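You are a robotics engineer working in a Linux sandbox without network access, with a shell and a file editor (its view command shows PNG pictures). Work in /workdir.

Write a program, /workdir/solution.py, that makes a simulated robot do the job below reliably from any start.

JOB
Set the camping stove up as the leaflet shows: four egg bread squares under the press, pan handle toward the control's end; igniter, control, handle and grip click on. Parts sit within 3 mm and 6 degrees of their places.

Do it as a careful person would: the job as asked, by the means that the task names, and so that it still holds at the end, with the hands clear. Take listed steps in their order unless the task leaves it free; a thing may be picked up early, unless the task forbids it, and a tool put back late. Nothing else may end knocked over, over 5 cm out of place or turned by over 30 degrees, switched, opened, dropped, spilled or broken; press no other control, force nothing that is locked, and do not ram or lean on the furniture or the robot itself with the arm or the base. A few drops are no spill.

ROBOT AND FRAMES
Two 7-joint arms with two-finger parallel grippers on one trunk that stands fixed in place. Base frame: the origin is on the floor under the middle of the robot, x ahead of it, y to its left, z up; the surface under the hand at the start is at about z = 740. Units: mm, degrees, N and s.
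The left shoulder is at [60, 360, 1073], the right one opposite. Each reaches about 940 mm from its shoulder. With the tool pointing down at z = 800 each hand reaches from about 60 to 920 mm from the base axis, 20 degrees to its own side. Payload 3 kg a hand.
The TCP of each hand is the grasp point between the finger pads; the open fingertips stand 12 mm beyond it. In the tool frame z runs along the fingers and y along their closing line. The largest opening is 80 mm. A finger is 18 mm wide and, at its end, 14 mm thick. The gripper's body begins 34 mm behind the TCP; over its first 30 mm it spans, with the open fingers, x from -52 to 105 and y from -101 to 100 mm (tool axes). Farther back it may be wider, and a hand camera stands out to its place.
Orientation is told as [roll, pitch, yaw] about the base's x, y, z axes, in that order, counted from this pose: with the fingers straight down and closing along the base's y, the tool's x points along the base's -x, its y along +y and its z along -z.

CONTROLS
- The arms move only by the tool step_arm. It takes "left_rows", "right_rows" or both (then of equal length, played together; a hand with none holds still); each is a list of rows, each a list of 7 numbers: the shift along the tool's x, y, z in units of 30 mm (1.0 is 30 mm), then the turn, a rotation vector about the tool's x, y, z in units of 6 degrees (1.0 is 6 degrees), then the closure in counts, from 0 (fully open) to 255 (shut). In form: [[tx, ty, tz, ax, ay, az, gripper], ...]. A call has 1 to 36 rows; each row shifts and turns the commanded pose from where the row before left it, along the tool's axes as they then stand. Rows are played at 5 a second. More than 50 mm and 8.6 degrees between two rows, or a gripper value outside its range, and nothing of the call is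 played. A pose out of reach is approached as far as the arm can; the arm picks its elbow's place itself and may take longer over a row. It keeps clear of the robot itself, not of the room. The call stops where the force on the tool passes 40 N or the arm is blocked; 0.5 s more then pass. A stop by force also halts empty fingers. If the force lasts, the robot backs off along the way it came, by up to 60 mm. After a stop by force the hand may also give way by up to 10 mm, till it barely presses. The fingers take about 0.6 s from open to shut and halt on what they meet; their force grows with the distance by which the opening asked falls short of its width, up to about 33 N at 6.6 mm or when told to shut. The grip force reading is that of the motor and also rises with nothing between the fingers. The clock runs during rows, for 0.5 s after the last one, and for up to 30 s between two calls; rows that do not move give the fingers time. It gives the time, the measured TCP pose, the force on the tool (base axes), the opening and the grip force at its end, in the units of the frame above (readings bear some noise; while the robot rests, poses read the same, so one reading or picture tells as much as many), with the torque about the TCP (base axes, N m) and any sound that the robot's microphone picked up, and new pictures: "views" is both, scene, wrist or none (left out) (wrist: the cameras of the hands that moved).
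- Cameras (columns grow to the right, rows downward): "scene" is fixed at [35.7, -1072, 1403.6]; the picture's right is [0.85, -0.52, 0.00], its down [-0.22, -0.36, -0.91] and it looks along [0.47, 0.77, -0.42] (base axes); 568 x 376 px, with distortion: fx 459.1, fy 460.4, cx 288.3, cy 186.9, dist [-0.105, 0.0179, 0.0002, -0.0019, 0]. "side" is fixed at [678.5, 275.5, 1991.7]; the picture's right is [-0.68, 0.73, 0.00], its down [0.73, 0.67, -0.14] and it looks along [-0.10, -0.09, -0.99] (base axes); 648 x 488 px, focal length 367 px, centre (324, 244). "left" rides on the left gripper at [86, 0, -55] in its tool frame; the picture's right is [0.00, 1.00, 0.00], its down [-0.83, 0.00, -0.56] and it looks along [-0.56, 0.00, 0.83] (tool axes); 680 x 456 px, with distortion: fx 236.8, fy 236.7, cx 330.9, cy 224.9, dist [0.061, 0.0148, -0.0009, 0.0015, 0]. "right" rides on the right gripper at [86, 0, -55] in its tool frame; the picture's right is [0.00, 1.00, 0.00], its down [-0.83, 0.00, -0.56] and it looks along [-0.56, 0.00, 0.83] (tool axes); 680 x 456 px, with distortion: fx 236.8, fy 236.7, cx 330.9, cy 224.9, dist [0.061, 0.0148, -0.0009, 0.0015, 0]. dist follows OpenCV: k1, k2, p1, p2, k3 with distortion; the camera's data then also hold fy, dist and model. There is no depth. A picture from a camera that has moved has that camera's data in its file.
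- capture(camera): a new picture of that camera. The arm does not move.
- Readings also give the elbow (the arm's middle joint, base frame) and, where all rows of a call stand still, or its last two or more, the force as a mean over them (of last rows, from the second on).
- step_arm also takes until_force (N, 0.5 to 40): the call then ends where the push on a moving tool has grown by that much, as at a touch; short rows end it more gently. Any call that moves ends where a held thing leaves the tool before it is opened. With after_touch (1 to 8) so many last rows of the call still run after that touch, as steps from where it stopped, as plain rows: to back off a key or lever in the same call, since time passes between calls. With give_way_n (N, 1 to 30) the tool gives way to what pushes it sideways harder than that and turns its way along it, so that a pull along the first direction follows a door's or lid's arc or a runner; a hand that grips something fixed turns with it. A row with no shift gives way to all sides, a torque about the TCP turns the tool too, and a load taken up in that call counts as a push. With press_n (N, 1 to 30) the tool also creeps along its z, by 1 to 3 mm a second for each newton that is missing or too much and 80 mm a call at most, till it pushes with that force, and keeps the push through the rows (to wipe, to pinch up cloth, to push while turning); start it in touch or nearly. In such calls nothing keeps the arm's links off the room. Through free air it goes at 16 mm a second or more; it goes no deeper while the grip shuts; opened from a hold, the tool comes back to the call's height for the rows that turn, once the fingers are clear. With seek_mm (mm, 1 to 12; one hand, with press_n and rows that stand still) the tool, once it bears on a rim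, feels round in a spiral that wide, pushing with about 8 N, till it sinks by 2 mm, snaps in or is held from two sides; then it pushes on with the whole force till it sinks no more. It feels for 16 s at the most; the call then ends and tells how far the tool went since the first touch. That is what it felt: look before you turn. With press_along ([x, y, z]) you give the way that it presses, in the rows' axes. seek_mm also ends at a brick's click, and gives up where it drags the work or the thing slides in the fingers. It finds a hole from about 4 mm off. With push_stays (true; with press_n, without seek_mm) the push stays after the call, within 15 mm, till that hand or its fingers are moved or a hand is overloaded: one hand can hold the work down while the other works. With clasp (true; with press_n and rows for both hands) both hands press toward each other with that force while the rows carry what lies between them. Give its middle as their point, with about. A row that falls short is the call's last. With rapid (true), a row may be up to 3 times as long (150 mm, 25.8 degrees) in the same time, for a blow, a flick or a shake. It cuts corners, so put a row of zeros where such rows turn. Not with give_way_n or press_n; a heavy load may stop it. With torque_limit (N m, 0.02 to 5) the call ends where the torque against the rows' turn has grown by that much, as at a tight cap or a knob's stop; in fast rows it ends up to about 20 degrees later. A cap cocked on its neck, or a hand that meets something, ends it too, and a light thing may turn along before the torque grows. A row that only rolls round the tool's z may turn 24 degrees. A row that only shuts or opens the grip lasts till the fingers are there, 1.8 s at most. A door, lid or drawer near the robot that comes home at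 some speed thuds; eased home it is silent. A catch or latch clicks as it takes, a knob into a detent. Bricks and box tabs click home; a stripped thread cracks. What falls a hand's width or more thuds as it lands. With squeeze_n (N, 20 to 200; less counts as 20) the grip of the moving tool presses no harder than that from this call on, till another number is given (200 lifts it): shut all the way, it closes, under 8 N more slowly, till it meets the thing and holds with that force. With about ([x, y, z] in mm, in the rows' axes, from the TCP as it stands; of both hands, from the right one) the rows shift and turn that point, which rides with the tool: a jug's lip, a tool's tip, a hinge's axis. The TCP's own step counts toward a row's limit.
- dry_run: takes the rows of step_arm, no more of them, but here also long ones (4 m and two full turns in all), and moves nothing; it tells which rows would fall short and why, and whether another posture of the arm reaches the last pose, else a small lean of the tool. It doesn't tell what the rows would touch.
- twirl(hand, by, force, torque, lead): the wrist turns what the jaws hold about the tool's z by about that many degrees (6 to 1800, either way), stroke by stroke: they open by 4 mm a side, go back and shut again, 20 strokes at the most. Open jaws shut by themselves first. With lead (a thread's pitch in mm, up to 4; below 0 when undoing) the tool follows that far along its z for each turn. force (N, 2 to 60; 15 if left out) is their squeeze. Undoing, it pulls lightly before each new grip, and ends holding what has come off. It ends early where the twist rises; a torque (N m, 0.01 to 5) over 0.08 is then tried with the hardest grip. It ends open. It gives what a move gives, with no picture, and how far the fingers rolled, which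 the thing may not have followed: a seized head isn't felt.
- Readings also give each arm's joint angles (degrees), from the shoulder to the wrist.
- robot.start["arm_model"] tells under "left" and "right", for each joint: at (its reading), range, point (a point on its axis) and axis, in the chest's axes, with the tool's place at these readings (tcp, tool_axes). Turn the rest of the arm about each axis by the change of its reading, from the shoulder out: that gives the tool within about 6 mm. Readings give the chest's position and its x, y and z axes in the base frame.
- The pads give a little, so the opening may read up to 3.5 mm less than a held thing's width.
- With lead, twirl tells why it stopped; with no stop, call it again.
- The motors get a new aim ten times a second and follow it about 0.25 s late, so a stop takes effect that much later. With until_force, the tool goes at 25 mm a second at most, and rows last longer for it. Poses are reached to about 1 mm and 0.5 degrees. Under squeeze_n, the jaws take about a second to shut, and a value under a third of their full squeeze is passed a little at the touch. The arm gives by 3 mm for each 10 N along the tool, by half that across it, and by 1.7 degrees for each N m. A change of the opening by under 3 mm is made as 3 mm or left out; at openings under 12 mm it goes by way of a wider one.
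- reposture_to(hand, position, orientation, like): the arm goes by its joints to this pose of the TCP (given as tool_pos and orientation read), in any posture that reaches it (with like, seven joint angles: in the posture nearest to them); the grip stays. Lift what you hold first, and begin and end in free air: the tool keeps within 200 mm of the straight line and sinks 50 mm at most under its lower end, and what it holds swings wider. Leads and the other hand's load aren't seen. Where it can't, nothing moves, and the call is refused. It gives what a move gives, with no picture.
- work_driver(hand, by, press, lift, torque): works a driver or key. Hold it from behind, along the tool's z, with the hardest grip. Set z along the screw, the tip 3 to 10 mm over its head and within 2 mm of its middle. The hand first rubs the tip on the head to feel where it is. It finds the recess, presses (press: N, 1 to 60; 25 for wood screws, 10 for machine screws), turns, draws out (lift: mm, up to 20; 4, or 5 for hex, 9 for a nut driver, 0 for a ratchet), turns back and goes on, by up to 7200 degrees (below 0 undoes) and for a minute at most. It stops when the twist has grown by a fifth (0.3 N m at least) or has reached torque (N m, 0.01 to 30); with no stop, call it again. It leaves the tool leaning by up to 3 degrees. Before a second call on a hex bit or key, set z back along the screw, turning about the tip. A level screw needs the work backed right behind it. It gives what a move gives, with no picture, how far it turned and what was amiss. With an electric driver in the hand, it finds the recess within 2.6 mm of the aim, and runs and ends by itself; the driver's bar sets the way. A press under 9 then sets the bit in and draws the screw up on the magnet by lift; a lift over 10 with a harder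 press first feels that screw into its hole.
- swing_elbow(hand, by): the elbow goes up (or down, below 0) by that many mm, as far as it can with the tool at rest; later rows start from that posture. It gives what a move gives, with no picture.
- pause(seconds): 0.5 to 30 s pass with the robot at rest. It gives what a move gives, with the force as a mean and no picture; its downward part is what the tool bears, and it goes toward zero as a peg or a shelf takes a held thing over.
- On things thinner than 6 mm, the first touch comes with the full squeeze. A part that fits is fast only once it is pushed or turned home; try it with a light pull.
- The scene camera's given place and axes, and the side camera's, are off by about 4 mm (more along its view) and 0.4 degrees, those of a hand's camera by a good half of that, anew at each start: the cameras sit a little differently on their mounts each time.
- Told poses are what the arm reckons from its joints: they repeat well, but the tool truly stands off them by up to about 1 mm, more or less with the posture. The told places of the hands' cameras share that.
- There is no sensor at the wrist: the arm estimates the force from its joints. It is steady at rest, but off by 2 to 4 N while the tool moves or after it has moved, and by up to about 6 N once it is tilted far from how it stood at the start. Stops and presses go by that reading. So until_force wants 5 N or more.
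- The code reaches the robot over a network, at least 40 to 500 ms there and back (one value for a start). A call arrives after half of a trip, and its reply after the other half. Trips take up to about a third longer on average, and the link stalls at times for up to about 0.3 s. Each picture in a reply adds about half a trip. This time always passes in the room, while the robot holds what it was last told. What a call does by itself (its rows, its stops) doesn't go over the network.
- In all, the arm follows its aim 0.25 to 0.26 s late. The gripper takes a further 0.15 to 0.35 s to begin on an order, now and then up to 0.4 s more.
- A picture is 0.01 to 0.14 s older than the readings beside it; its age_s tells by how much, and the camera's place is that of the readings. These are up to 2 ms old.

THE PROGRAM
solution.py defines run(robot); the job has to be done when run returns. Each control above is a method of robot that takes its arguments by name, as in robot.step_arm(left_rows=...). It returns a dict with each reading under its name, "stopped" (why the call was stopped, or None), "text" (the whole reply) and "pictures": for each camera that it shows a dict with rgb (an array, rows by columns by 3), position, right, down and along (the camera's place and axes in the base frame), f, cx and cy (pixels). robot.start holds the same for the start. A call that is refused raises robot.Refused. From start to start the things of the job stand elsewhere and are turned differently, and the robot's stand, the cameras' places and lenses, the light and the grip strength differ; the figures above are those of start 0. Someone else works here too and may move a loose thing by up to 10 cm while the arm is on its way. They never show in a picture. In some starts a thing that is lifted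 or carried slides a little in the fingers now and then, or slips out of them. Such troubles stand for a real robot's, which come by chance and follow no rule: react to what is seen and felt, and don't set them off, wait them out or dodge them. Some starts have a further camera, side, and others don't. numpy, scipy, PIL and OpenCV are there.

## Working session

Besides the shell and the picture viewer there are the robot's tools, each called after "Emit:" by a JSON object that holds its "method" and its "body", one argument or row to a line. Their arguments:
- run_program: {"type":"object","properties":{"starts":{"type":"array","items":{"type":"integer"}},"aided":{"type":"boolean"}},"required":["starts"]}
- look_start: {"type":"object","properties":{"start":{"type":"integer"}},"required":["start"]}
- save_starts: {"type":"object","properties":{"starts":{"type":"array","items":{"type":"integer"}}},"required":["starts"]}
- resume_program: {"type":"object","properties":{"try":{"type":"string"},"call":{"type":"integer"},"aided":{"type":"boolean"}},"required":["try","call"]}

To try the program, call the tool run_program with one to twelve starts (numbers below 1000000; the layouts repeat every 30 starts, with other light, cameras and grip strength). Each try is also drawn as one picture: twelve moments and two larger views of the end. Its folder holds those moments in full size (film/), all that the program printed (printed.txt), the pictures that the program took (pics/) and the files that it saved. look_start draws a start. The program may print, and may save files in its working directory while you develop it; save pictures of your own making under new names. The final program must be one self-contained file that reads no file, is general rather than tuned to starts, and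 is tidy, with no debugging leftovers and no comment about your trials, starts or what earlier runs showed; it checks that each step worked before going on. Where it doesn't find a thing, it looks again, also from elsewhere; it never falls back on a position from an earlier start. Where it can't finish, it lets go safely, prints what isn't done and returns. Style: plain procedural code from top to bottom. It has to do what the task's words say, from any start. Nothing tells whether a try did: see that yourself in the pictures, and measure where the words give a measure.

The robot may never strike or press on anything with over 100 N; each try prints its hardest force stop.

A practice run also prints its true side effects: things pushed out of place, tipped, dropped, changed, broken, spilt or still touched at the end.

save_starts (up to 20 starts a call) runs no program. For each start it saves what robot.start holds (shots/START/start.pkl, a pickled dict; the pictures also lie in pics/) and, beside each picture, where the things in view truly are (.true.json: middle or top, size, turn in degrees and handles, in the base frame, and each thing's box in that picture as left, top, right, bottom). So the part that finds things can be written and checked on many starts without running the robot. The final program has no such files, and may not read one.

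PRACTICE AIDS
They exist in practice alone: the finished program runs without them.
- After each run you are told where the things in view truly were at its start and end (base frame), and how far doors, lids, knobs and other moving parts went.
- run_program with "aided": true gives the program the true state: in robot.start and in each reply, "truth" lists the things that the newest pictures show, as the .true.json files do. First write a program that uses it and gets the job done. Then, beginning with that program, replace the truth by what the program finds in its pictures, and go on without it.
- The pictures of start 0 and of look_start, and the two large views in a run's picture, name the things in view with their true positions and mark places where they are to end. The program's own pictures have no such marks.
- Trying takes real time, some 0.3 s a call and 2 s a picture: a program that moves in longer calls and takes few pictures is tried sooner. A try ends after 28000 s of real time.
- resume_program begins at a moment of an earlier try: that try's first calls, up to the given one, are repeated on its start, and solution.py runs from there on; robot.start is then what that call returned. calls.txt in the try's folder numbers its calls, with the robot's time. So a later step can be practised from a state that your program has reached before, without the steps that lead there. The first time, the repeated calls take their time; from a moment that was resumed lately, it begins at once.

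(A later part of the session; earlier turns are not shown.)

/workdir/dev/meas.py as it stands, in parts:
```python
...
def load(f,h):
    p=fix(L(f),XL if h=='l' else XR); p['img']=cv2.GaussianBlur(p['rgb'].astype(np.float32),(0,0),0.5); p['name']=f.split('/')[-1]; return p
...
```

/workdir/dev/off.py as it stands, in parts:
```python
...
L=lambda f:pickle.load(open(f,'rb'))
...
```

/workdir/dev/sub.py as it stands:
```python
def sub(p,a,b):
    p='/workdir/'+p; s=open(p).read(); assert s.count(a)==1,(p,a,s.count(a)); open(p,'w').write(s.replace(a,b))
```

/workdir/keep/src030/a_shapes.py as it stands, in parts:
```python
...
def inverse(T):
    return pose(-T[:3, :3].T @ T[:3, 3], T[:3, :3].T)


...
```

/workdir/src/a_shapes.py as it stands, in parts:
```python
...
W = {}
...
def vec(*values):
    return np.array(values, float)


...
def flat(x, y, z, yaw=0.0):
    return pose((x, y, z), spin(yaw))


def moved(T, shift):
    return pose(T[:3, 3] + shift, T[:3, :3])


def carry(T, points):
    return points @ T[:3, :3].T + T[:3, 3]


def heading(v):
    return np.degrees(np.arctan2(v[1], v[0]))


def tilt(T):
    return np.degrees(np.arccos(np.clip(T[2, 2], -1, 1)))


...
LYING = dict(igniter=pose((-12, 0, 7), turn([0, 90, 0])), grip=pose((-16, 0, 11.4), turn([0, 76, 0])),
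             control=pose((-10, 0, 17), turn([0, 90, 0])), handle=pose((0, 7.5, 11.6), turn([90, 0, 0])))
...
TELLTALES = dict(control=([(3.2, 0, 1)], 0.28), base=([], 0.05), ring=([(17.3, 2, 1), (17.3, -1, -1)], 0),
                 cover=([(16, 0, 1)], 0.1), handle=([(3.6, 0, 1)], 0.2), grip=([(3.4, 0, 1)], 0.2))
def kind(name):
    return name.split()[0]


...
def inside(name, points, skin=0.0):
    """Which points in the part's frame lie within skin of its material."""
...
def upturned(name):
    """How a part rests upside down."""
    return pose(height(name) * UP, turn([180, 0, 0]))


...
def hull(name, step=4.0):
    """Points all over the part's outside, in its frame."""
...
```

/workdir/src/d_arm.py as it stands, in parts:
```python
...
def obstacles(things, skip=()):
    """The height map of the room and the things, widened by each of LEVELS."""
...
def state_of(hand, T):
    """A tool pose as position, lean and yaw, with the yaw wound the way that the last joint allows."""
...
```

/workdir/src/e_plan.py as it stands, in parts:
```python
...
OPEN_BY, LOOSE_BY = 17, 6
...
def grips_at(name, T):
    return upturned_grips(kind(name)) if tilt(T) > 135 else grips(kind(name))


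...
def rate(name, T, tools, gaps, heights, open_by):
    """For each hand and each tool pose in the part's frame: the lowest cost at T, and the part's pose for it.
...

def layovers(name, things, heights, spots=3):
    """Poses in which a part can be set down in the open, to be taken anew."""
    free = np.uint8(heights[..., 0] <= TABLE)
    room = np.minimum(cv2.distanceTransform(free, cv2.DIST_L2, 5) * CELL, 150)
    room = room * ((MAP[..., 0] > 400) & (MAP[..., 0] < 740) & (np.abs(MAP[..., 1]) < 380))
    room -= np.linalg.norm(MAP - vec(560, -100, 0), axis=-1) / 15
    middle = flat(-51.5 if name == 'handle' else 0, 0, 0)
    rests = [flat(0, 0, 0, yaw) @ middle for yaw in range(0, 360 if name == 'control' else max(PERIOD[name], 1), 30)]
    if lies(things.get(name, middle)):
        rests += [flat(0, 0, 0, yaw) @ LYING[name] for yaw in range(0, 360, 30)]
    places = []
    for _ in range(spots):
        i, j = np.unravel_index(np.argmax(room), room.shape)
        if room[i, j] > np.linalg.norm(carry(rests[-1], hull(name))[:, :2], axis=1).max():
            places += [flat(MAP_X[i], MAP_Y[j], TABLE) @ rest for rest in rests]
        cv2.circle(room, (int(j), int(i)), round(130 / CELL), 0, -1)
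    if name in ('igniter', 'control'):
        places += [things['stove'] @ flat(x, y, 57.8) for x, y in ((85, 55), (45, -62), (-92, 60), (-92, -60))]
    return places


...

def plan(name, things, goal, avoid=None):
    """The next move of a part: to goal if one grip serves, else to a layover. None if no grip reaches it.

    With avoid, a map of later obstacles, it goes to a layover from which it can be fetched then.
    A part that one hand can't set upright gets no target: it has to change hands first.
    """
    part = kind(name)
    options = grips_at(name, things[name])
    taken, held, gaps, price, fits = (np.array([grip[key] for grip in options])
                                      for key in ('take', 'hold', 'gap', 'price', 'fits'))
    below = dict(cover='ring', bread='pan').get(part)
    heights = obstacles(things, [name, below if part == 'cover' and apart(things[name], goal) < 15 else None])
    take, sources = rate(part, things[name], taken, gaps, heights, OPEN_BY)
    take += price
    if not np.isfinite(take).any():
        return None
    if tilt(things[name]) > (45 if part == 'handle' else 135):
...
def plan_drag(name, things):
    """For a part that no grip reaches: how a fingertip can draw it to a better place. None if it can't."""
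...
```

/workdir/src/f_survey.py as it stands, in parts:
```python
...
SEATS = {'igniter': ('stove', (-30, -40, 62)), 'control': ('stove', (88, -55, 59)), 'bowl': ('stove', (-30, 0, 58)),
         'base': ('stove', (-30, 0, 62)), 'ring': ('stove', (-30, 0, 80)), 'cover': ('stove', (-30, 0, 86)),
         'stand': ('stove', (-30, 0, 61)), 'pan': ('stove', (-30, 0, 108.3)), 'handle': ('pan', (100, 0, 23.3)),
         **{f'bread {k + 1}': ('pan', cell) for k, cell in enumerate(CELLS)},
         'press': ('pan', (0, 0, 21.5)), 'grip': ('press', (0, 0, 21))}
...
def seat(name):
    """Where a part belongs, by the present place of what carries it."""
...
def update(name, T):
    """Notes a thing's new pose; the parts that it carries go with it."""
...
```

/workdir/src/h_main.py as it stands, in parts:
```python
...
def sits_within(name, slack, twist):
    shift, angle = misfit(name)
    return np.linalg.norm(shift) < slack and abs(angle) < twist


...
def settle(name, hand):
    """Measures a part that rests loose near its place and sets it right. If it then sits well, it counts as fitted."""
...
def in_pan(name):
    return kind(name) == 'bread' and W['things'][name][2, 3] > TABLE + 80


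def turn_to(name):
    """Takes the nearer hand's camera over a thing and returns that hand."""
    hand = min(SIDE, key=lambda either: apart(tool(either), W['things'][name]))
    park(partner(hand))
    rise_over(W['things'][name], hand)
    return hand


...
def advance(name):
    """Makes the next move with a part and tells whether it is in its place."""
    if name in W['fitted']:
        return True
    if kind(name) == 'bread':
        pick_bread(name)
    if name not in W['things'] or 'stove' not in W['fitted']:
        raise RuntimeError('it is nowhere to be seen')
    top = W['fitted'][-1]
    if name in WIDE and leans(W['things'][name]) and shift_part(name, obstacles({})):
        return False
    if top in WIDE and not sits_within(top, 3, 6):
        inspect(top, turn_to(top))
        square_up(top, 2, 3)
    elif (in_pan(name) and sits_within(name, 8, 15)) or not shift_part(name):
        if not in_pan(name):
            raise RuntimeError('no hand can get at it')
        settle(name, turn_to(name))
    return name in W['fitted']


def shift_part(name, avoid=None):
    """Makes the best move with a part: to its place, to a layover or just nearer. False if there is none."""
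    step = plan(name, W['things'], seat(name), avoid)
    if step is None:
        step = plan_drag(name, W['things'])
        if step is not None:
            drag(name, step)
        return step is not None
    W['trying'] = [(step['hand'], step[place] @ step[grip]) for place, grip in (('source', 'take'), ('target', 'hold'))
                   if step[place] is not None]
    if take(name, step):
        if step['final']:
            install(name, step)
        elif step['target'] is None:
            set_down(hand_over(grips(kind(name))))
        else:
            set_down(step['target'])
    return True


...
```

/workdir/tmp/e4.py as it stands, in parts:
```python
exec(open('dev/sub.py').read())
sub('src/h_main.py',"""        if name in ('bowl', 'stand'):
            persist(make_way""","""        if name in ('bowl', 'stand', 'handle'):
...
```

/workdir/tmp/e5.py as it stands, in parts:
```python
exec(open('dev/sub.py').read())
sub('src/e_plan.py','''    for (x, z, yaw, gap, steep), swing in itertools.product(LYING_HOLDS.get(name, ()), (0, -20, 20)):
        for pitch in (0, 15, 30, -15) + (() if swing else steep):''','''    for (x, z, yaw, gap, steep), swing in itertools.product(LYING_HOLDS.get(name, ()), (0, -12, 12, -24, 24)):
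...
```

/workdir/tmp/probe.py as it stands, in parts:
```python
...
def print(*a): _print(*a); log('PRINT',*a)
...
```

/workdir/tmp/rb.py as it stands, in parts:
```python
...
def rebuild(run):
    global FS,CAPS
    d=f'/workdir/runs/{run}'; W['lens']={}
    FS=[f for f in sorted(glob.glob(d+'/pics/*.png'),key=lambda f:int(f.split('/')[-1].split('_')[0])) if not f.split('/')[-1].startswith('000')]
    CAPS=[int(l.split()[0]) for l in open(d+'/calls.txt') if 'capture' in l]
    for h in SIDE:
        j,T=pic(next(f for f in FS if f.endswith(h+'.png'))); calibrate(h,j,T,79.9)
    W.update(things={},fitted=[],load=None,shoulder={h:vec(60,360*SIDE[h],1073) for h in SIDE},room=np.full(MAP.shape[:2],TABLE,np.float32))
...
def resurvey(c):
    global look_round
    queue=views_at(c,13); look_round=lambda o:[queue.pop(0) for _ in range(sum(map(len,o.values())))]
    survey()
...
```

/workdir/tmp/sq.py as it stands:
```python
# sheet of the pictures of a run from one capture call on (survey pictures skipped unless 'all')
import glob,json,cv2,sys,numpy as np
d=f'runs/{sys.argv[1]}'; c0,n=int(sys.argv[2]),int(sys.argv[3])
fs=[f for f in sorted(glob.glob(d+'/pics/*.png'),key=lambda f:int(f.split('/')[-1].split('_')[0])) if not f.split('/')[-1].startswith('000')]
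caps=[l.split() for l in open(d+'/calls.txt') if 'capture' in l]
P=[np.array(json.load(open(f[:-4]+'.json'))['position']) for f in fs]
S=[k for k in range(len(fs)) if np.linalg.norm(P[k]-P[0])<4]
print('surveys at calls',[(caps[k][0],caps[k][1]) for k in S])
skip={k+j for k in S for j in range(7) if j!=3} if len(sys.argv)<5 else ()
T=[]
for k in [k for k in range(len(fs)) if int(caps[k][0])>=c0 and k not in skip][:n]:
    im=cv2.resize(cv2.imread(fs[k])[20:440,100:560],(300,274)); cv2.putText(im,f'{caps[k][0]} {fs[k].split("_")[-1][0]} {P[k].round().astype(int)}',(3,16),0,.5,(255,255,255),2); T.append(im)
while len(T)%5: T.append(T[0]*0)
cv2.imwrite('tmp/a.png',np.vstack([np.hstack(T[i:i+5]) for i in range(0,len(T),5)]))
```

View /workdir/tmp/a.png

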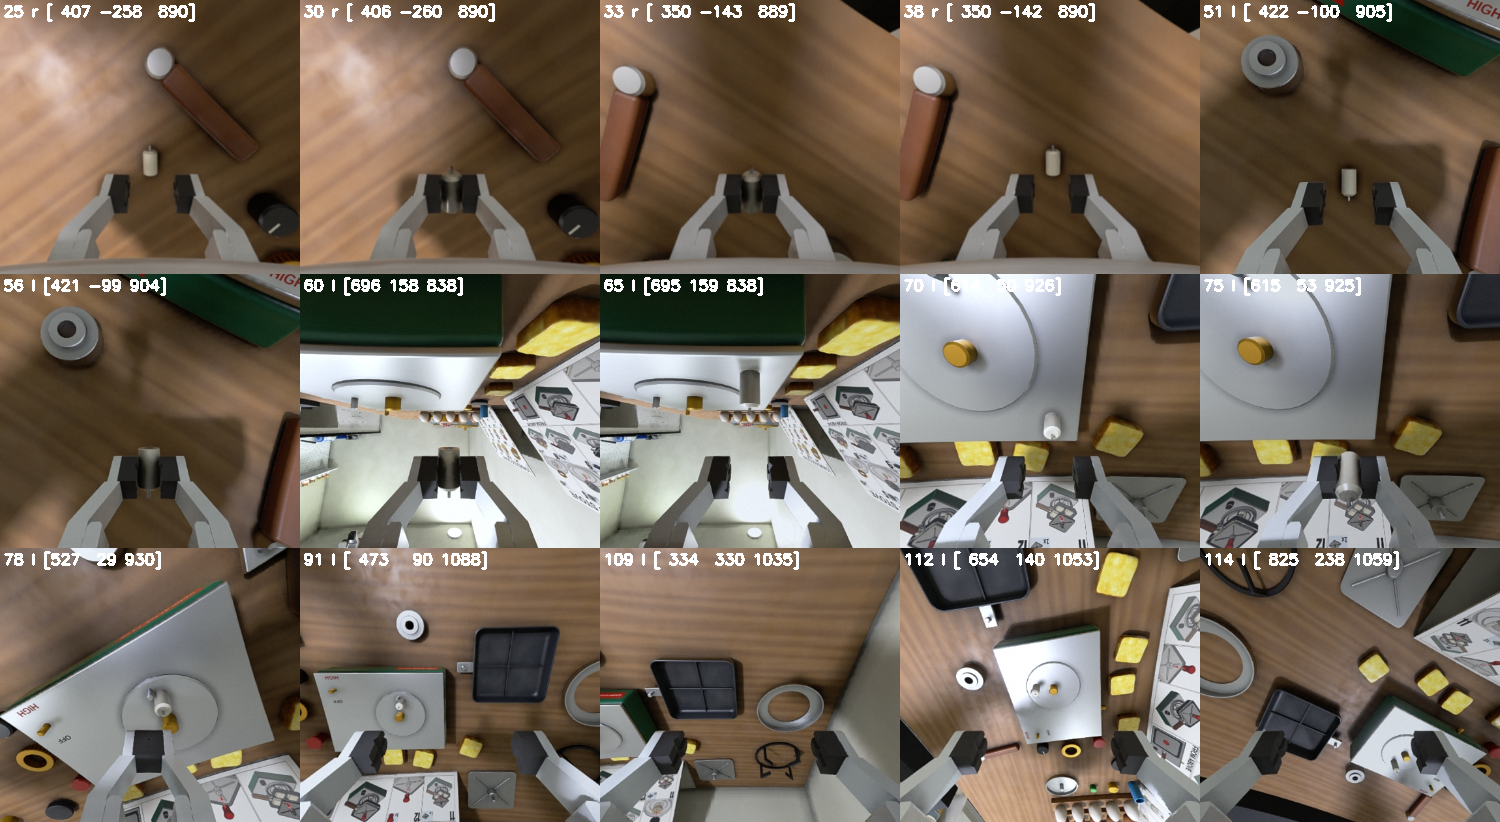

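```bash
cd /workdir; cat > tmp/t105.py <<'E'
exec(open('tmp/rb.py').read())
rebuild('061_start105'); resurvey(CAPS[0]); W['fallen']={'igniter'}
for c in (84,136):
    resurvey(c); T=W['things']['igniter']; print(T[:3,3],tilt(T),(inverse(seat('igniter'))@T)[:3,3], plan('igniter',W['things'],seat('igniter')))
pickle.dump({k:W[k] for k in ('things','fitted','room','walls','shoulder','fallen')},open('tmp/w105.pkl','wb'))
E
python3 tmp/t105.py
cat > tmp/land.py <<'E'
exec(open('dev/off.py').read())
W.update(L('tmp/w105.pkl')); rng=np.random.default_rng(1); S=W['things']['stove']; base=dict(W['things'])
def trial(name,A,spread,fn):
    while True:
        p=np.array(SEATS[name][1][:2])+rng.normal(size=2)*spread
        if abs(p[0])>110 or abs(p[1])>80: continue
        T=S@flat(*p,62 if np.hypot(p[0]+30,p[1])<49 else 57.8,rng.uniform(0,360))@A
        body=carry(T,hull(name,2))
        if not any(inside(n,carry(inverse(at),body),-.6).any() for n,at in W['things'].items() if n in W['fitted']): break
    W['things'][name]=T; r=fn(name); W['things'][name]=base[name]; return r,p
fn=eval(sys.argv[1]) if len(sys.argv)>1 else lambda n:plan(n,W['things'],seat(n))
for name in ('igniter','control'):
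    for label,A in (('upright',np.eye(4)),('lying',LYING[name]),('upturned',upturned(name))):
        if (name,label)==('igniter','upturned'): continue
        R=[trial(name,A,16 if name=='igniter' else 24,fn) for _ in range(30)]
        print(name,label,'no grip',sum(r is None for r,_ in R),'of',len(R),[tuple((p-SEATS[name][1][:2]).round().astype(int).tolist()) for r,p in R if r is None],flush=True)
    fitted_T=seat(name); W['things'][name]=fitted_T; W['fitted'].append(name)
E
time python3 tmp/land.py
```

```text
[604.94  -3.2  802.3 ] 8.537736462515939e-07 [-7.44  9.52  0.3 ] {'take': array([[-0.79,  0.  , -0.62,  1.85],
       [ 0.  ,  1.  ,  0.  ,  0.  ],
       [ 0.62,  0.  , -0.79, 17.  ],
       [ 0.  ,  0.  ,  0.  ,  1.  ]]), 'hold': array([[-0.79,  0.  , -0.62,  1.85],
       [ 0.  ,  1.  ,  0.  ,  0.  ],
       [ 0.62,  0.  , -0.79, 17.  ],
       [ 0.  ,  0.  ,  0.  ,  1.  ]]), 'gap': 13, 'fits': False, 'price': 7.367346938775511, 'hand': 'left', 'source': array([[  0.87,  -0.5 ,   0.  , 604.94],
       [  0.5 ,   0.87,   0.  ,  -3.2 ],
       [  0.  ,   0.  ,   1.  , 802.3 ],
       [  0.  ,   0.  ,   0.  ,   1.  ]]), 'target': array([[  0.5 ,  -0.87,   0.  , 695.35],
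       [  0.87,   0.5 ,   0.  ,  51.48],
       [  0.  ,   0.  ,   1.  , 797.8 ],
       [  0.  ,   0.  ,   0.  ,   1.  ]]), 'final': False, 'cost': np.float64(25.23838998967736)}
[604.81  -3.24 802.3 ] 1.2074182697257333e-06 [-7.36  9.47  0.3 ] {'take': array([[-0.79,  0.  , -0.62,  1.85],
       [ 0.  ,  1.  ,  0.  ,  0.  ],
       [ 0.62,  0.  , -0.79, 17.  ],
       [ 0.  ,  0.  ,  0.  ,  1.  ]]), 'hold': array([[-0.79,  0.  , -0.62,  1.85],
       [ 0.  ,  1.  ,  0.  ,  0.  ],
       [ 0.62,  0.  , -0.79, 17.  ],
       [ 0.  ,  0.  ,  0.  ,  1.  ]]), 'gap': 13, 'fits': False, 'price': 7.367346938775511, 'hand': 'left', 'source': array([[ -0.87,   0.5 ,   0.  , 604.81],
       [ -0.5 ,  -0.87,   0.  ,  -3.24],
       [  0.  ,   0.  ,   1.  , 802.3 ],
       [  0.  ,   0.  ,   0.  ,   1.  ]]), 'target': array([[  0.5 ,  -0.87,   0.  , 695.25],
       [  0.87,   0.5 ,   0.  ,  51.55],
       [  0.  ,   0.  ,   1.  , 797.8 ],
       [  0.  ,   0.  ,   0.  ,   1.  ]]), 'final': False, 'cost': np.float64(25.41880769446889)}
igniter upright no grip 2 of 30 [(10, 1), (12, 3)]
igniter lying no grip 3 of 30 [(-15, 0), (-12, 14), (-15, 7)]
control upright no grip 0 of 30 []
control lying no grip 0 of 30 []
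control upturned no grip 0 of 30 []
real	3m11.788s
user	3m8.572s
sys	0m0.459s
```

```bash
cd /workdir; cat > tmp/ed.py <<'E'
exec(open('dev/sub.py').read())
sub('src/e_plan.py','''def layovers(''','''def cramped_grips(name, things):
    """For a part that is hemmed in: the best grips that are set higher or aside, with only part of the pads on it."""
    T, options = things[name], []
    for grip, aside, up in itertools.product(grips_at(name, T), (0, -5, 5, -10, 10), (0, 4, 7, 10.5)):
        take, hold = (moved(grip[key], aside * grip[key][:3, 0] + up * T[2, :3]) for key in ('take', 'hold'))
        between_pads = np.stack(np.meshgrid(vec(-0.4, 0, 0.4) * grip['gap'], np.arange(-8, 9, 2), np.arange(-5, 10, 2),
                                            indexing='ij'), -1)[..., [1, 0, 2]]
        share = inside(name, carry(hold, between_pads)).any(0).mean() if (take[:3, 2] @ T[2, :3]) < -0.6 else 0
        if share > 0.17:
            options.append(grip | dict(take=take, hold=hold, fits=False, price=grip['price'] + 4 / share))
    taken, gaps, price = (np.array([grip[key] for grip in options]) for key in ('take', 'gap', 'price'))
    cost = rate(kind(name), T, taken, gaps, obstacles(things, [name]), OPEN_BY)[0].min(0) + price if options else []
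    return [options[k] for k in np.argsort(cost)[:20]]


def layovers(''')
sub('src/e_plan.py','''def plan(name, things, goal, avoid=None):''','''def plan(name, things, goal, avoid=None, further_grips=()):''')
sub('src/e_plan.py','''    options = grips_at(name, things[name])
    taken, held,''','''    options = [*grips_at(name, things[name]), *further_grips]
    taken, held,''')
sub('src/h_main.py','''    elif (in_pan(name) and sits_within(name, 8, 15)) or not shift_part(name):
        if not in_pan(name):
            raise RuntimeError('no hand can get at it')
        settle(name, turn_to(name))
''','''    elif in_pan(name):
        if sits_within(name, 8, 15) or not shift_part(name):
            settle(name, turn_to(name))
    elif not shift_part(name) and not shift_part(name, further_grips=cramped_grips(name, W['things'])):
        raise RuntimeError('no hand can get at it')
''')
sub('src/h_main.py','''def shift_part(name, avoid=None):''','''def shift_part(name, avoid=None, further_grips=()):''')
sub('src/h_main.py','''seat(name), avoid)
    if step is None:''','''seat(name), avoid, further_grips)
    if step is None:''')
E
python3 tmp/ed.py
cat > tmp/land2.py <<'E'
exec(open('dev/off.py').read())
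W.update(L('tmp/w105.pkl')); rng=np.random.default_rng(int(sys.argv[1])); S=W['things']['stove']; base=dict(W['things'])
def plain(name):
    T=W['things'][name]; o=grips_at(name,T); tk,g=(np.array([x[k] for x in o]) for k in ('take','gap'))
    return np.isfinite(rate(kind(name),T,tk,g,obstacles(W['things'],[name]),OPEN_BY)[0]).any()
name='igniter'
for label,A in (('upright',np.eye(4)),('lying',LYING[name])):
    n=0;bad=0;left=0
    while n<60:
        p=np.array(SEATS[name][1][:2])+rng.normal(size=2)*13+[0,rng.uniform(0,30)]
        T=S@flat(*p,62 if np.hypot(p[0]+30,p[1])<49 else 57.8,rng.uniform(0,360))@A
        if inside('stove',carry(inverse(S)@T,hull(name,2)),-.6).any(): continue
        n+=1; W['things'][name]=T
        if plain(name): continue
        bad+=1; t=time.time(); s=plan(name,W['things'],seat(name),None,cramped_grips(name,W['things'])); left+=s is None
        print('  ',label,(p-SEATS[name][1][:2]).round(),round(heading((inverse(S)@T)[:3,2])),s and (s['hand'],s['gap'],s['take'][:3,3].round(1),s['take'][:3,2].round(2),round(s['price'],1),round(s['cost'],1),round(tilt(s['target']))),round(time.time()-t,1),'s',flush=True)
    print(label,n,'no plain grip',bad,'no grip at all',left,flush=True)
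E
(python3 tmp/land2.py 1 > tmp/l1.txt &  python3 tmp/land2.py 2 > tmp/l2.txt; wait); cat tmp/l1.txt tmp/l2.txt
```

```text
   upright [12. 31.] 0 ('right', 13, array([-4.7,  0. , 19.4]), array([-0.09,  0.  , -1.  ]), np.float64(7.0), np.float64(24.8), 0) 2.0 s
   upright [ 5. 26.] 0 ('left', 13, array([-4.1,  0. , 21.2]), array([-0.26,  0.  , -0.97]), np.float64(8.5), np.float64(24.2), 0) 2.1 s
   upright [-5. 54.] 0 ('left', 13, array([-4.7,  0. , 15.4]), array([-0.09,  0.  , -1.  ]), np.float64(6.5), np.float64(24.4), 0) 2.1 s
   upright [ 1. 25.] 0 ('left', 13, array([-4.1,  0. , 21.2]), array([-0.26,  0.  , -0.97]), np.float64(8.5), np.float64(24.2), 0) 2.3 s
   upright [10.  9.] 0 ('left', 13, array([-4.7,  0. , 15.4]), array([-0.09,  0.  , -1.  ]), np.float64(6.5), np.float64(24.3), 0) 2.1 s
   upright [-5. 26.] 0 ('left', 13, array([-4.7,  0. , 15.4]), array([-0.09,  0.  , -1.  ]), np.float64(6.5), np.float64(24.3), 0) 2.0 s
   upright [12.  6.] 0 ('left', 13, array([ 0.8,  0. , 22.9]), array([-0.26,  0.  , -0.97]), np.float64(8.0), np.float64(23.7), 0) 2.0 s
   upright [-4. 26.] 0 ('left', 13, array([-4.7,  0. , 15.4]), array([-0.09,  0.  , -1.  ]), np.float64(6.5), np.float64(24.3), 0) 2.2 s
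upright 60 no plain grip 8 no grip at all 0
   lying [12. 14.] 24 ('left', 13, array([-6.3, -3.4, 24.2]), array([ 1.,  0., -0.]), np.float64(22.5), np.float64(57.7), 90) 2.2 s
   lying [-17.  27.] 71 ('left', 13, array([-7.5,  0. , 10.1]), array([ 1.  ,  0.  , -0.09]), np.float64(6.7), np.float64(42.5), 90) 3.4 s
   lying [ 5. 13.] -62 ('left', 13, array([-7.9,  0. ,  5.1]), array([ 1.  ,  0.  , -0.09]), np.float64(8.8), np.float64(44.4), 90) 2.1 s
   lying [17. 11.] -68 ('left', 13, array([-10.8,   1.5,   6.1]), array([ 0.97,  0.04, -0.25]), np.float64(18.5), np.float64(54.1), 90) 2.2 s
   lying [-10.  23.] 98 ('left', 13, array([-7.9,  0. ,  5.1]), array([ 1.  ,  0.  , -0.09]), np.float64(8.8), np.float64(44.2), 90) 2.2 s
   lying [14.  9.] -166 ('left', 13, array([-6.3,  1.7,  5. ]), array([ 1.,  0., -0.]), np.float64(13.2), np.float64(50.5), 90) 2.1 s
   lying [ 2. 20.] 58 ('left', 13, array([-7.5, -1.6, 10.4]), array([ 1.  , -0.03, -0.08]), np.float64(16.7), np.float64(50.5), 90) 2.1 s
   lying [-14.  24.] -50 ('left', 13, array([-7.9, -1.7, 24.4]), array([ 1.  , -0.02,  0.09]), np.float64(18.1), np.float64(53.8), 90) 2.2 s
   lying [-11.  21.] -51 ('left', 13, array([-6.3, -1.7, 19.5]), array([ 1.,  0., -0.]), np.float64(17.8), np.float64(54.4), 90) 2.3 s
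   lying [-17.  20.] -124 ('left', 13, array([-7.5, -1.6, 10.4]), array([ 1.  , -0.03, -0.08]), np.float64(16.7), np.float64(52.9), 90) 2.2 s
lying 60 no plain grip 10 no grip at all 0
   upright [11. 29.] 0 ('right', 13, array([-4.7,  0. , 15.4]), array([-0.09,  0.  , -1.  ]), np.float64(6.5), np.float64(24.3), 0) 2.1 s
   upright [14. 29.] 0 ('right', 13, array([-4.7,  0. , 15.4]), array([-0.09,  0.  , -1.  ]), np.float64(6.5), np.float64(24.4), 0) 2.1 s
   upright [-12.  31.] 0 ('left', 13, array([-4.7,  0. , 19.4]), array([-0.09,  0.  , -1.  ]), np.float64(7.0), np.float64(24.7), 0) 2.5 s
   upright [ 9. 27.] 0 ('left', 13, array([ 0.5,  0. , 25.9]), array([-0.17,  0.  , -0.98]), np.float64(9.8), np.float64(25.3), 0) 2.1 s
   upright [10. 10.] 0 ('left', 13, array([-4.7,  0. , 15.4]), array([-0.09,  0.  , -1.  ]), np.float64(6.5), np.float64(24.3), 0) 2.0 s
   upright [9. 7.] 0 ('left', 13, array([ 0.5,  0. , 25.9]), array([-0.17,  0.  , -0.98]), np.float64(9.8), np.float64(24.8), 0) 2.1 s
upright 60 no plain grip 6 no grip at all 0
   lying [-7. 11.] -111 ('left', 13, array([-7.9,  0. ,  5.1]), array([ 1.  ,  0.  , -0.09]), np.float64(8.8), np.float64(44.6), 90) 2.4 s
   lying [-13.  17.] -131 ('left', 13, array([-6.3, -1.7,  5. ]), array([ 1.,  0., -0.]), np.float64(13.2), np.float64(49.9), 90) 2.6 s
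   lying [8. 6.] 40 ('left', 13, array([-7.9,  0. ,  5.1]), array([ 1.  ,  0.  , -0.09]), np.float64(8.8), np.float64(44.1), 90) 3.3 s
   lying [-16.  27.] 115 ('left', 26, array([-7.5,  4.4, 13.6]), array([1.  , 0.08, 0.03]), np.float64(31.0), np.float64(67.8), 90) 2.3 s
   lying [-12.   7.] 85 ('left', 13, array([-7.9, -0. , 24.5]), array([ 1.  , -0.  ,  0.09]), np.float64(13.1), np.float64(49.1), 90) 2.2 s
   lying [-21.  16.] -131 ('left', 13, array([-7.9, -1.7, 24.4]), array([ 1.  , -0.02,  0.09]), np.float64(18.1), np.float64(51.7), 90) 2.1 s
   lying [-23.  18.] -49 ('left', 13, array([-6.3, -1.7, 24.6]), array([ 1.,  0., -0.]), np.float64(17.5), np.float64(54.2), 90) 2.2 s
lying 60 no plain grip 7 no grip at all 0
```

```bash
cd /workdir; python3 - <<'E'
import re
s=open('src/e_plan.py').read()
a=s.index('def cramped_grips'); b=s.index('def layovers(')
s=s[:a]+'''def cramped_grips(name, things):
    """For a part that is hemmed in: the best grips that are set higher or aside, with only part of the pads on it."""
    T, options = things[name], []
    pad = np.array(list(itertools.product(range(-7, 8, 2), [0], range(-4, 9, 2))))
    for grip, aside, up in itertools.product(grips_at(name, T), (0, -5, 5, -10, 10), (0, 4, 7, 10.5)):
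        take, hold = (moved(grip[key], aside * grip[key][:3, 0] + up * T[2, :3]) for key in ('take', 'hold'))
        pads = np.array([pad + vec(0, side * 0.42 * grip['gap'], 0) for side in (-1, 1)])
        share = inside(name, carry(hold, pads), 0.5).all(0).mean()
        if share > 0.15:
            options.append(grip | dict(take=take, hold=hold, fits=False, price=grip['price'] + 4 / share))
    taken, gaps, price = (np.array([grip[key] for grip in options]) for key in ('take', 'gap', 'price'))
    cost = rate(kind(name), T, taken, gaps, obstacles(things, [name]), OPEN_BY)[0].min(0) + price
    return [options[k] for k in np.argsort(cost)[:20]]


'''+s[b:]
open('src/e_plan.py','w').write(s)
E
cat > tmp/cr.py <<'E'
exec(open('dev/off.py').read()); import resource
W.update(L('tmp/w105.pkl'))
for n in SEATS:
    for lab,A in [('up',np.eye(4))]+([('lying',LYING[n])] if n in LYING else [])+([('over',upturned(n))] if n in TELLTALES else []):
        if n.startswith('bread') and n!='bread 1': continue
        th=dict(W['things']); th[n]=flat(450,-120,740,30)@A; t=time.time(); g=cramped_grips(n,th); print(n,lab,len(g),round(g[0]['price'],1),round(time.time()-t,1),end=' | ',flush=True)
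print(resource.getrusage(resource.RUSAGE_SELF).ru_maxrss//1024,'MB')
E
(python3 tmp/land2.py 1 > tmp/l1.txt &  python3 tmp/cr.py; wait); cut -c1-150 tmp/l1.txt; ls -t tmp/*.py | head -20; grep -l "resum\|def run" tmp/*.py dev/*.py
```

```text
igniter up 20 5.3 1.3 | igniter lying 20 7.0 0.5 | control up 20 4.1 2.3 | control lying 20 4.6 1.9 | control over 20 4.0 1.9 | bowl up 20 9.5 0.3 | base up 20 4.8 0.5 | base over 20 4.2 0.8 | ring up 20 9.5 0.2 | ring over 20 9.6 0.2 | cover up 20 9.5 0.2 | cover over 20 14.0 0.1 | stand up 20 4.7 0.5 | pan up 20 7.1 0.3 | handle up 20 5.7 0.7 | handle lying 20 5.6 0.6 | handle over 20 5.6 0.5 | bread 1 up 20 6.0 0.5 | press up 20 7.0 0.3 | grip up 20 8.4 2.1 | grip lying 20 8.7 0.6 | grip over 20 4.3 1.2 | 221 MB
   upright [12. 31.] 0 ('right', 13, array([-4.7,  0. , 19.4]), array([-0.09,  0.  , -1.  ]), np.float64(8.1), np.float64(25.9), 0) 2.9 s
   upright [ 5. 26.] 0 ('right', 13, array([-4.4,  0. , 16.2]), array([-0.17,  0.  , -0.98]), np.float64(8.0), np.float64(25.7), 0) 3.0 s
   upright [-5. 54.] 0 ('right', 13, array([ 5.,  0., 15.]), array([ 0.,  0., -1.]), np.float64(8.0), np.float64(25.8), 0) 2.8 s
   upright [ 1. 25.] 0 ('left', 13, array([-4.4,  0. , 16.2]), array([-0.17,  0.  , -0.98]), np.float64(8.0), np.float64(25.7), 0) 3.0 s
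   upright [10.  9.] 0 ('left', 13, array([-4.4,  0. , 16.2]), array([-0.17,  0.  , -0.98]), np.float64(8.0), np.float64(25.7), 0) 2.9 s
   upright [-5. 26.] 0 ('left', 13, array([-4.4,  0. , 16.2]), array([-0.17,  0.  , -0.98]), np.float64(8.0), np.float64(25.7), 0) 3.0 s
   upright [12.  6.] 0 ('left', 13, array([ 0.8,  0. , 22.9]), array([-0.26,  0.  , -0.97]), np.float64(9.4), np.float64(25.1), 0) 2.8 s
   upright [-4. 26.] 0 ('left', 13, array([-4.4,  0. , 16.2]), array([-0.17,  0.  , -0.98]), np.float64(8.0), np.float64(25.7), 0) 3.3 s
upright 60 no plain grip 8 no grip at all 0
   lying [12. 14.] 24 ('left', 13, array([-6.3, -3.4, 24.2]), array([ 1.,  0., -0.]), np.float64(26.0), np.float64(61.1), 90) 2.1 s
   lying [-17.  27.] 71 ('left', 13, array([-6.3,  0. ,  9.8]), array([ 1.,  0., -0.]), np.float64(7.0), np.float64(43.7), 90) 2.1 s
   lying [ 5. 13.] -62 ('left', 13, array([-6.3,  0. ,  4.8]), array([ 1.,  0., -0.]), np.float64(8.0), np.float64(44.7), 90) 2.1 s
   lying [17. 11.] -68 ('left', 13, array([-6.3,  3.4,  5.4]), array([ 1.,  0., -0.]), np.float64(18.0), np.float64(54.6), 90) 2.1 s
   lying [-10.  23.] 98 ('left', 13, array([-6.3,  0. ,  4.8]), array([ 1.,  0., -0.]), np.float64(8.0), np.float64(44.7), 90) 2.0 s
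   lying [14.  9.] -166 ('left', 13, array([-6.3,  1.7,  5. ]), array([ 1.,  0., -0.]), np.float64(13.0), np.float64(50.2), 90) 2.0 s
   lying [ 2. 20.] 58 ('left', 13, array([-6.3, -1.7, 10.1]), array([ 1.,  0., -0.]), np.float64(17.0), np.float64(52.2), 90) 2.0 s
   lying [-14.  24.] -50 ('left', 13, array([-6.3, -1.7, 24.6]), array([ 1.,  0., -0.]), np.float64(21.0), np.float64(57.7), 90) 2.2 s
   lying [-11.  21.] -51 ('left', 13, array([-6.3, -1.7, 19.5]), array([ 1.,  0., -0.]), np.float64(19.7), np.float64(56.4), 90) 2.0 s
   lying [-17.  20.] -124 ('left', 13, array([-6.3, -1.7, 10.1]), array([ 1.,  0., -0.]), np.float64(17.0), np.float64(53.7), 90) 2.2 s
lying 60 no plain grip 10 no grip at all 0
tmp/cr.py
tmp/land2.py
tmp/ed.py
tmp/land.py
tmp/t105.py
tmp/mem.py
tmp/mem2.py
tmp/probe5.py
tmp/t4.py
tmp/t3.py
tmp/e5.py
tmp/dry.py
tmp/cache.py
tmp/t57b.py
tmp/t57.py
tmp/probe.py
tmp/t2.py
tmp/mk.py
tmp/e4.py
tmp/t1.py
tmp/br.py
tmp/dragtest.py
tmp/el.py
tmp/probe.py
tmp/probe1.py
tmp/probe2.py
tmp/probe3.py
tmp/probe4.py
tmp/probe5.py
tmp/res.py
tmp/x1.py
tmp/x2.py
tmp/x3.py
tmp/x4.py
dev/hook.py
dev/off.py
```

```bash
cd /workdir; cut -c1-220 tmp/probe5.py; echo ----; cut -c1-220 tmp/probe.py; echo ----; cat tmp/t57b.py | cut -c1-220
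```

```text
def run(robot):
    W.clear(); W.update(robot=robot,last=dict(robot.start),closure=dict(left=255,right=150),clicked=False,load=None)
    W['shoulder']={h:vec(60,360*SIDE[h],1073) for h in SIDE}
    def say(k):
        r=W['last']; print(k,r['left_tool_pos'],r['left_force'],str(r.get('stopped'))[:75])
    spot=tool('left')
    for variant in ('ease','plain','zero','ease','plain','slow','ease'):
        try:
            if variant=='ease': rest('left',4,press_n=2,press_along=downward('left')); say('  eased')
            if variant=='zero': rest('left',2); say('  zero')
            if variant=='slow': move('left',moved(tool('left'),8*UP),pace=2); say('  slow')
            rise('left')
        except RuntimeError as e: pass
        say(variant)
        if W['last']['stopped']: rise('left')
        set_gap('left',0); lower('left',moved(spot,3*UP),6); move('left',moved(spot,-1.5*UP),pace=1.2,until_force=6)
        rest('left',6,press_n=20,press_along=downward('left'),push_stays=True); rest('right',10); say('pressed')
----
# ---- dev logging
import sys,pickle,time,traceback
np.set_printoptions(suppress=True,precision=1,linewidth=200)
_LOG=open('log.txt','w',buffering=1); _N=[0]
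_NAMES={'camping stove':'stove','drip bowl':'bowl','burner base':'base','flame ring':'ring','flame cover':'cover','pot stand':'stand','griddle pan':'pan','egg bread square':'bread','bread press':'press','igniter':'ignite
_print=print
def print(*a): _print(*a); log('PRINT',*a)
def log(*a): _print(f"{W.get('last',{}).get('t',0):6.1f}",*a,file=_LOG)
def _true(name,T=None):
    tr=W['last'].get('truth') or []
    if isinstance(tr,dict): tr=tr['things']
    c=[t for t in tr if _NAMES.get(t['name'])==kind(name)]
    if not c: return ''
    if T is None: return str([(t['centre'],t['yaw'],t['tilt'],t['foot_top_z']) for t in c])
    m=carry(T,vec(*{'stove':(0,7,0),'pan':(16.5,0,0),'handle':(51.5,0,0),'igniter':(0,0,12)}.get(name,(0,0,0))))
    t=min(c,key=lambda t:np.linalg.norm(m[:2]-t['centre'][:2])); per=360 if name=='control' else PERIOD[kind(name)]
    return f"| err {m[:2]-t['centre'][:2]} z {T[2,3]-t['foot_top_z'][0]:.1f} yaw {wrap(heading(T[:3,0])-t['yaw'],per) if per else 0:.1f} truetilt {t['tilt']}"
def _p(T): return f"{T[:3,3]} y{heading(T[:3,0]):.1f} t{tilt(T):.1f}"
def _wrap(name,after):
    f=globals()[name]
    def g(*a,**k):
        r=f(*a,**k); after(r,*a,**k); return r
    globals()[name]=g
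_send=send
def send(hand,rows,**o):
    try: return _send(hand,rows,**o)
    finally:
        r=W['last']
        if o or r['stopped'] or r.get('heard') or len(rows)==1: log('   ',hand[0],len(rows),{k:v for k,v in o.items() if k!='press_along'} or '',r[hand+'_tool_pos'],'F',r[hand+'_force'],'gap',r[hand+'_finger_gap'],r[hand
def _look(v,hand):
    _N[0]+=1; v['n']=_N[0]; pickle.dump(dict({k:v[k] for k in('f','fy','cx','cy','dist','at','tool','hand')},jpg=cv2.imencode('.jpg',v['rgb'],[1,95])[1],gap=opening(hand),things=dict(W['things']),load=W['load'],truth=W['
_wrap('look',_look)
def _fit(r,name,T,views,span,*a,**k):
    if not _SURV[0]: log('  fit',name,'v',[v.get('n') for v in views],f's={r[1]:.2f}','d',r[0][:3,3]-T[:3,3],Rotation.from_matrix(r[0][:3,:3]@T[:3,:3].T).as_rotvec(degrees=True),_true(name,r[0]))
_wrap('fit',_fit)
_wrap('inspect',lambda r,name,hand: log('MISFIT',name,*np.round(np.hstack(misfit(name)),1)))
_cl=check_load
def check_load(view):
    ld=W['load']; before=ld['held'].copy(); log('  load',ld['name'],'prior',_true(ld['name'],view['tool']@before),'gap',opening(ld['hand'])); return _cl(view)
def _plan(r,name,things,*a,**k):
    if things is W['things']: log('PLAN',name,r and (r['hand'],'final' if r['final'] else 'layover',f"c{r['cost']:.1f}",'take',state_of(r['hand'],r['source']@r['take']),'put',r['target'] is not None and state_of(r['hand'
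_wrap('plan',_plan)
_wrap('plan_drag',lambda r,name,things: log('DRAG',name,r and (r['hand'],state_of(r['hand'],r['start']),r['shift'])))
_le=lift_elbow
def lift_elbow(hand):
    el=lambda: round(np.linalg.norm(W['last'][hand+'_elbow']-posture(hand,tool(hand)[None])[2][0,-1])); a=el(); y=W['last'][hand+'_elbow'][1]; j=W['last'][hand+'_joint angles'][2]; p=tool(hand); _le(hand)
    if a>35 or j!=W['last'][hand+'_joint angles'][2]: log('REPOSTURE',hand,a,el(),'j3',j,W['last'][hand+'_joint angles'][2],'moved',round(np.linalg.norm((tool(hand)-p)[:3,3]),1),'y',y,tool(hand)[:3,3].round(),W['last']['
_wrap('oriented',lambda r,n,T,vs: n=='igniter' and tilt(T)>45 and log('   pin','same' if r is T else 'FLIPPED',[(round(float(pin_contrast(v,r)),2),round(float(pin_contrast(v,r@pose(24*UP,turn([180,0,0])))),2)) for v in b
_S=[0]
def _survey(r):
    _S[0]+=1
    log('SURVEY missing',[n for n in SEATS if n not in W['things']],'; '.join(f'{n} {T[:2,3].round()}' for n,T in W['things'].items() if n not in W['fitted'][1:]))
    pickle.dump({k:W[k] for k in('room','walls','things','fitted','lens','shoulder')},open(f'w{_N[0]:03d}.pkl','wb'))
_wrap('survey',_survey)
_sv=survey
def survey():
    if _S[0]>=MAX_SURVEYS: raise SystemError('too many surveys')
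    _SURV[0]=1
    try: _sv()
    finally: _SURV[0]=0
_SURV=[0]
MAX_SURVEYS=5
if 'run' in globals():
    _run=run
    def run(robot):
        t0=time.time()
        try: _run(robot)
        except SystemError: print('gave up (dev limit)')
        except Exception: log(traceback.format_exc()); raise
        finally: log('END real',round(time.time()-t0),'cpu',round(time.process_time()))
def _judge():
    if not W['last'].get('truth'): return
    seen={}
    for cam in('scene','side'):
        try: tr=W['robot'].capture(camera=cam)['truth']
        except Exception: continue
        for t in (tr['things'] if isinstance(tr,dict) else tr):
            if t['name'] in _NAMES: seen[t['name'],tuple(t['centre'])]=t
    P=[]
    for t in seen.values():
        n=_NAMES[t['name']]; P.append((n,flat(*(vec(*t['centre'])-spin(t['yaw'])@{'stove':(0,7,0),'pan':(16.5,0,0),'handle':(51.5,0,0)}.get(n,(0,0,0))),t['yaw']),t['tilt']))
    S=next(T for n,T,_ in P if n=='stove'); Z=dict(bowl=805,base=813,ring=825,cover=833,stand=824,pan=864,bread=861,press=887,igniter=814,control=809,handle=878,grip=905); out=[]
    for n,T,ti in P:
        if n=='stove': continue
        m=inverse(S)@T; xy=m[:2,3]-dict(igniter=(-30,-40),control=(88,-55),handle=(70,0)).get(n,(-30,0))
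        if n=='bread': xy=abs(xy)-37.6
        per=360 if n=='control' else PERIOD[n]; a=wrap(heading(m[:3,0]),per) if per else 0
        out.append(f"{n} {np.hypot(*xy):.1f}"+(f"/{a:.0f}" if per else '')+(f" dz{T[2,3]-Z[n]:.0f}" if abs(T[2,3]-Z[n])>1 else '')+(f" tilt{ti}" if ti>1 else ''))
    print('TRUE MISFIT',', '.join(out))
if 'run' in globals():
    _run2=run
    def run(robot):
        _run2(robot); _judge()
MAX_SURVEYS=9
WORLDS={
72:dict(lens={'left': [[0.0012834866811122063, -0.8266933272167554, -0.5626558690685013, 83.95422289158425], [0.9999989978041647, 0.0013972574926344227, 0.00022817135002119575, 0.1725802128799897], [0.0005975473963061352
65:dict(lens={'left': [[0.0005028154335774055, -0.8267511680534809, -0.5625721152873159, 84.93682099409358], [0.999999094982036, 0.0011177236378292217, -0.000748818388200315, 0.6981692196504949], [0.0012478866283447544, 
}
def begin(robot):
    start=robot.start; w=WORLDS[72 if start['t']<600 else 65]
    W.clear()
    W.update(robot=robot,last=start,lens={h:np.array(T) for h,T in w['lens'].items()},closure=dict.fromkeys(SIDE,0),clicked=False,load=None,unsure=True,
             things={n:np.array(T) for n,T in w['things'].items()},fitted=w['fitted'],fallen=w['fallen'],trying=[],failed=[],room=np.full(MAP.shape[:2],TABLE,np.float32))
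    W['shoulder']={h:vec(60,360*SIDE[h],1073) for h in SIDE}
_mw=make_way
def make_way(_): return _mw(_) if W['fitted'][-1]=='pan' else True
_rc=recheck
def recheck(name): return True if name in WORLDS[65]['things'] and W['robot'].start['t']>600 else _rc(name)
----
exec(open('tmp/rb.py').read())
W.update(pickle.load(open('tmp/057_start57.pkl','rb')))
things=W['things']; heights=obstacles(things,['igniter'])
print('leaflet', [(x,round(float(W['room'][cell_of(vec(x,-60,0))])-740)) for x in range(820,900,10)])
for (x,y,a) in ((779,-70,26),(791,-57,-12),(732,-80,90),(732,-80,-90)):
    T=flat(x,y,740,a)@LYING['igniter']; print('--',x,y,a, plan('igniter',things|{'igniter':T},seat('igniter')) is not None)
    rows=[]
    for hand in SIDE:
        opts=[(yaw,s,p,r,gap) for yaw,gap in ((0,13),(180,13),(90,26),(270,26)) for s in (-30,-20,-10,0,10,20,30) for p in range(-40,46,5) for r in (-10,0,10)]
        for gap in (13,26):
            o=[q for q in opts if q[4]==gap]
            P=np.array([flat(x,y,740,a)@pinch(2.8*(gap==13),0,0,yaw+s,p,r,gap,-0.7) for yaw,s,p,r,gap in o])
            R=rooms(hand,P,heights,finger_points(gap,gap+OPEN_BY),40)
            m=np.min([R[:,0]+5,R[:,1]+5,R[:,2],R[:,3]+2.5],0)
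            ok=m>=5
            print(hand,gap,ok.sum(),[ (q[:4]) for q,k in zip(o,ok) if k and q[3]==0][:14])
            for k in np.argsort(-m)[:2]: print('     ',o[k],R[k])
```

```bash
cd /workdir; cat > tmp/t57c.py <<'E'
exec(open('tmp/rb.py').read())
W.update(pickle.load(open('tmp/057_start57.pkl','rb')))
things=W['things']; S=things['stove']; print(S[:3,3],heading(S[:3,0]))
for (x,y,a) in ((732,-80,90),(732,-80,-90),(538,-60,90),(640,-167,0),(640,89,0),(738,-80,0),(740,-80,180)):
    T=flat(x,y,740,a)@LYING['igniter']; th=things|{'igniter':T}; W['things']=th; t=time.time()
    p=plan('igniter',th,seat('igniter')); d=c=None
    if p is None:
        d=plan_drag('igniter',th); c=plan('igniter',th,seat('igniter'),None,cramped_grips('igniter',th))
    print(x,y,a,'plain',p and round(p['cost']),'drag',d and (d['hand'],d['shift'].round()),'cramped',c and (c['hand'],c['gap'],round(c['price']),state_of(c['hand'],c['source']@c['take']).round()),round(time.time()-t),flush=True)
E
python3 tmp/t57c.py; python3 tmp/sq.py 057_start57 30 20 all; tail -3 runs/057_start57/calls.txt
```

```text
[634.41 -40.01 740.  ] -89.88854876190106
732 -80 90 plain None drag None cramped None 10
732 -80 -90 plain None drag None cramped None 10
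538 -60 90 plain None drag None cramped None 18
640 -167 0 plain None drag None cramped None 15
640 89 0 plain None drag None cramped None 21
738 -80 0 plain None drag ('right', array([30., -2.,  0.])) cramped None 10
740 -80 180 plain None drag ('right', array([20., -2.,  0.])) cramped None 7
surveys at calls [('4', '6.1'), ('96', '237.3'), ('145', '370.2'), ('192', '500.5'), ('242', '632.7'), ('290', '761.8'), ('338', '890.4'), ('388', '1022.4')]
431 1142.3 s reposture_to
432 1144.9 s step_arm
433 1147.5 s step_arm
```

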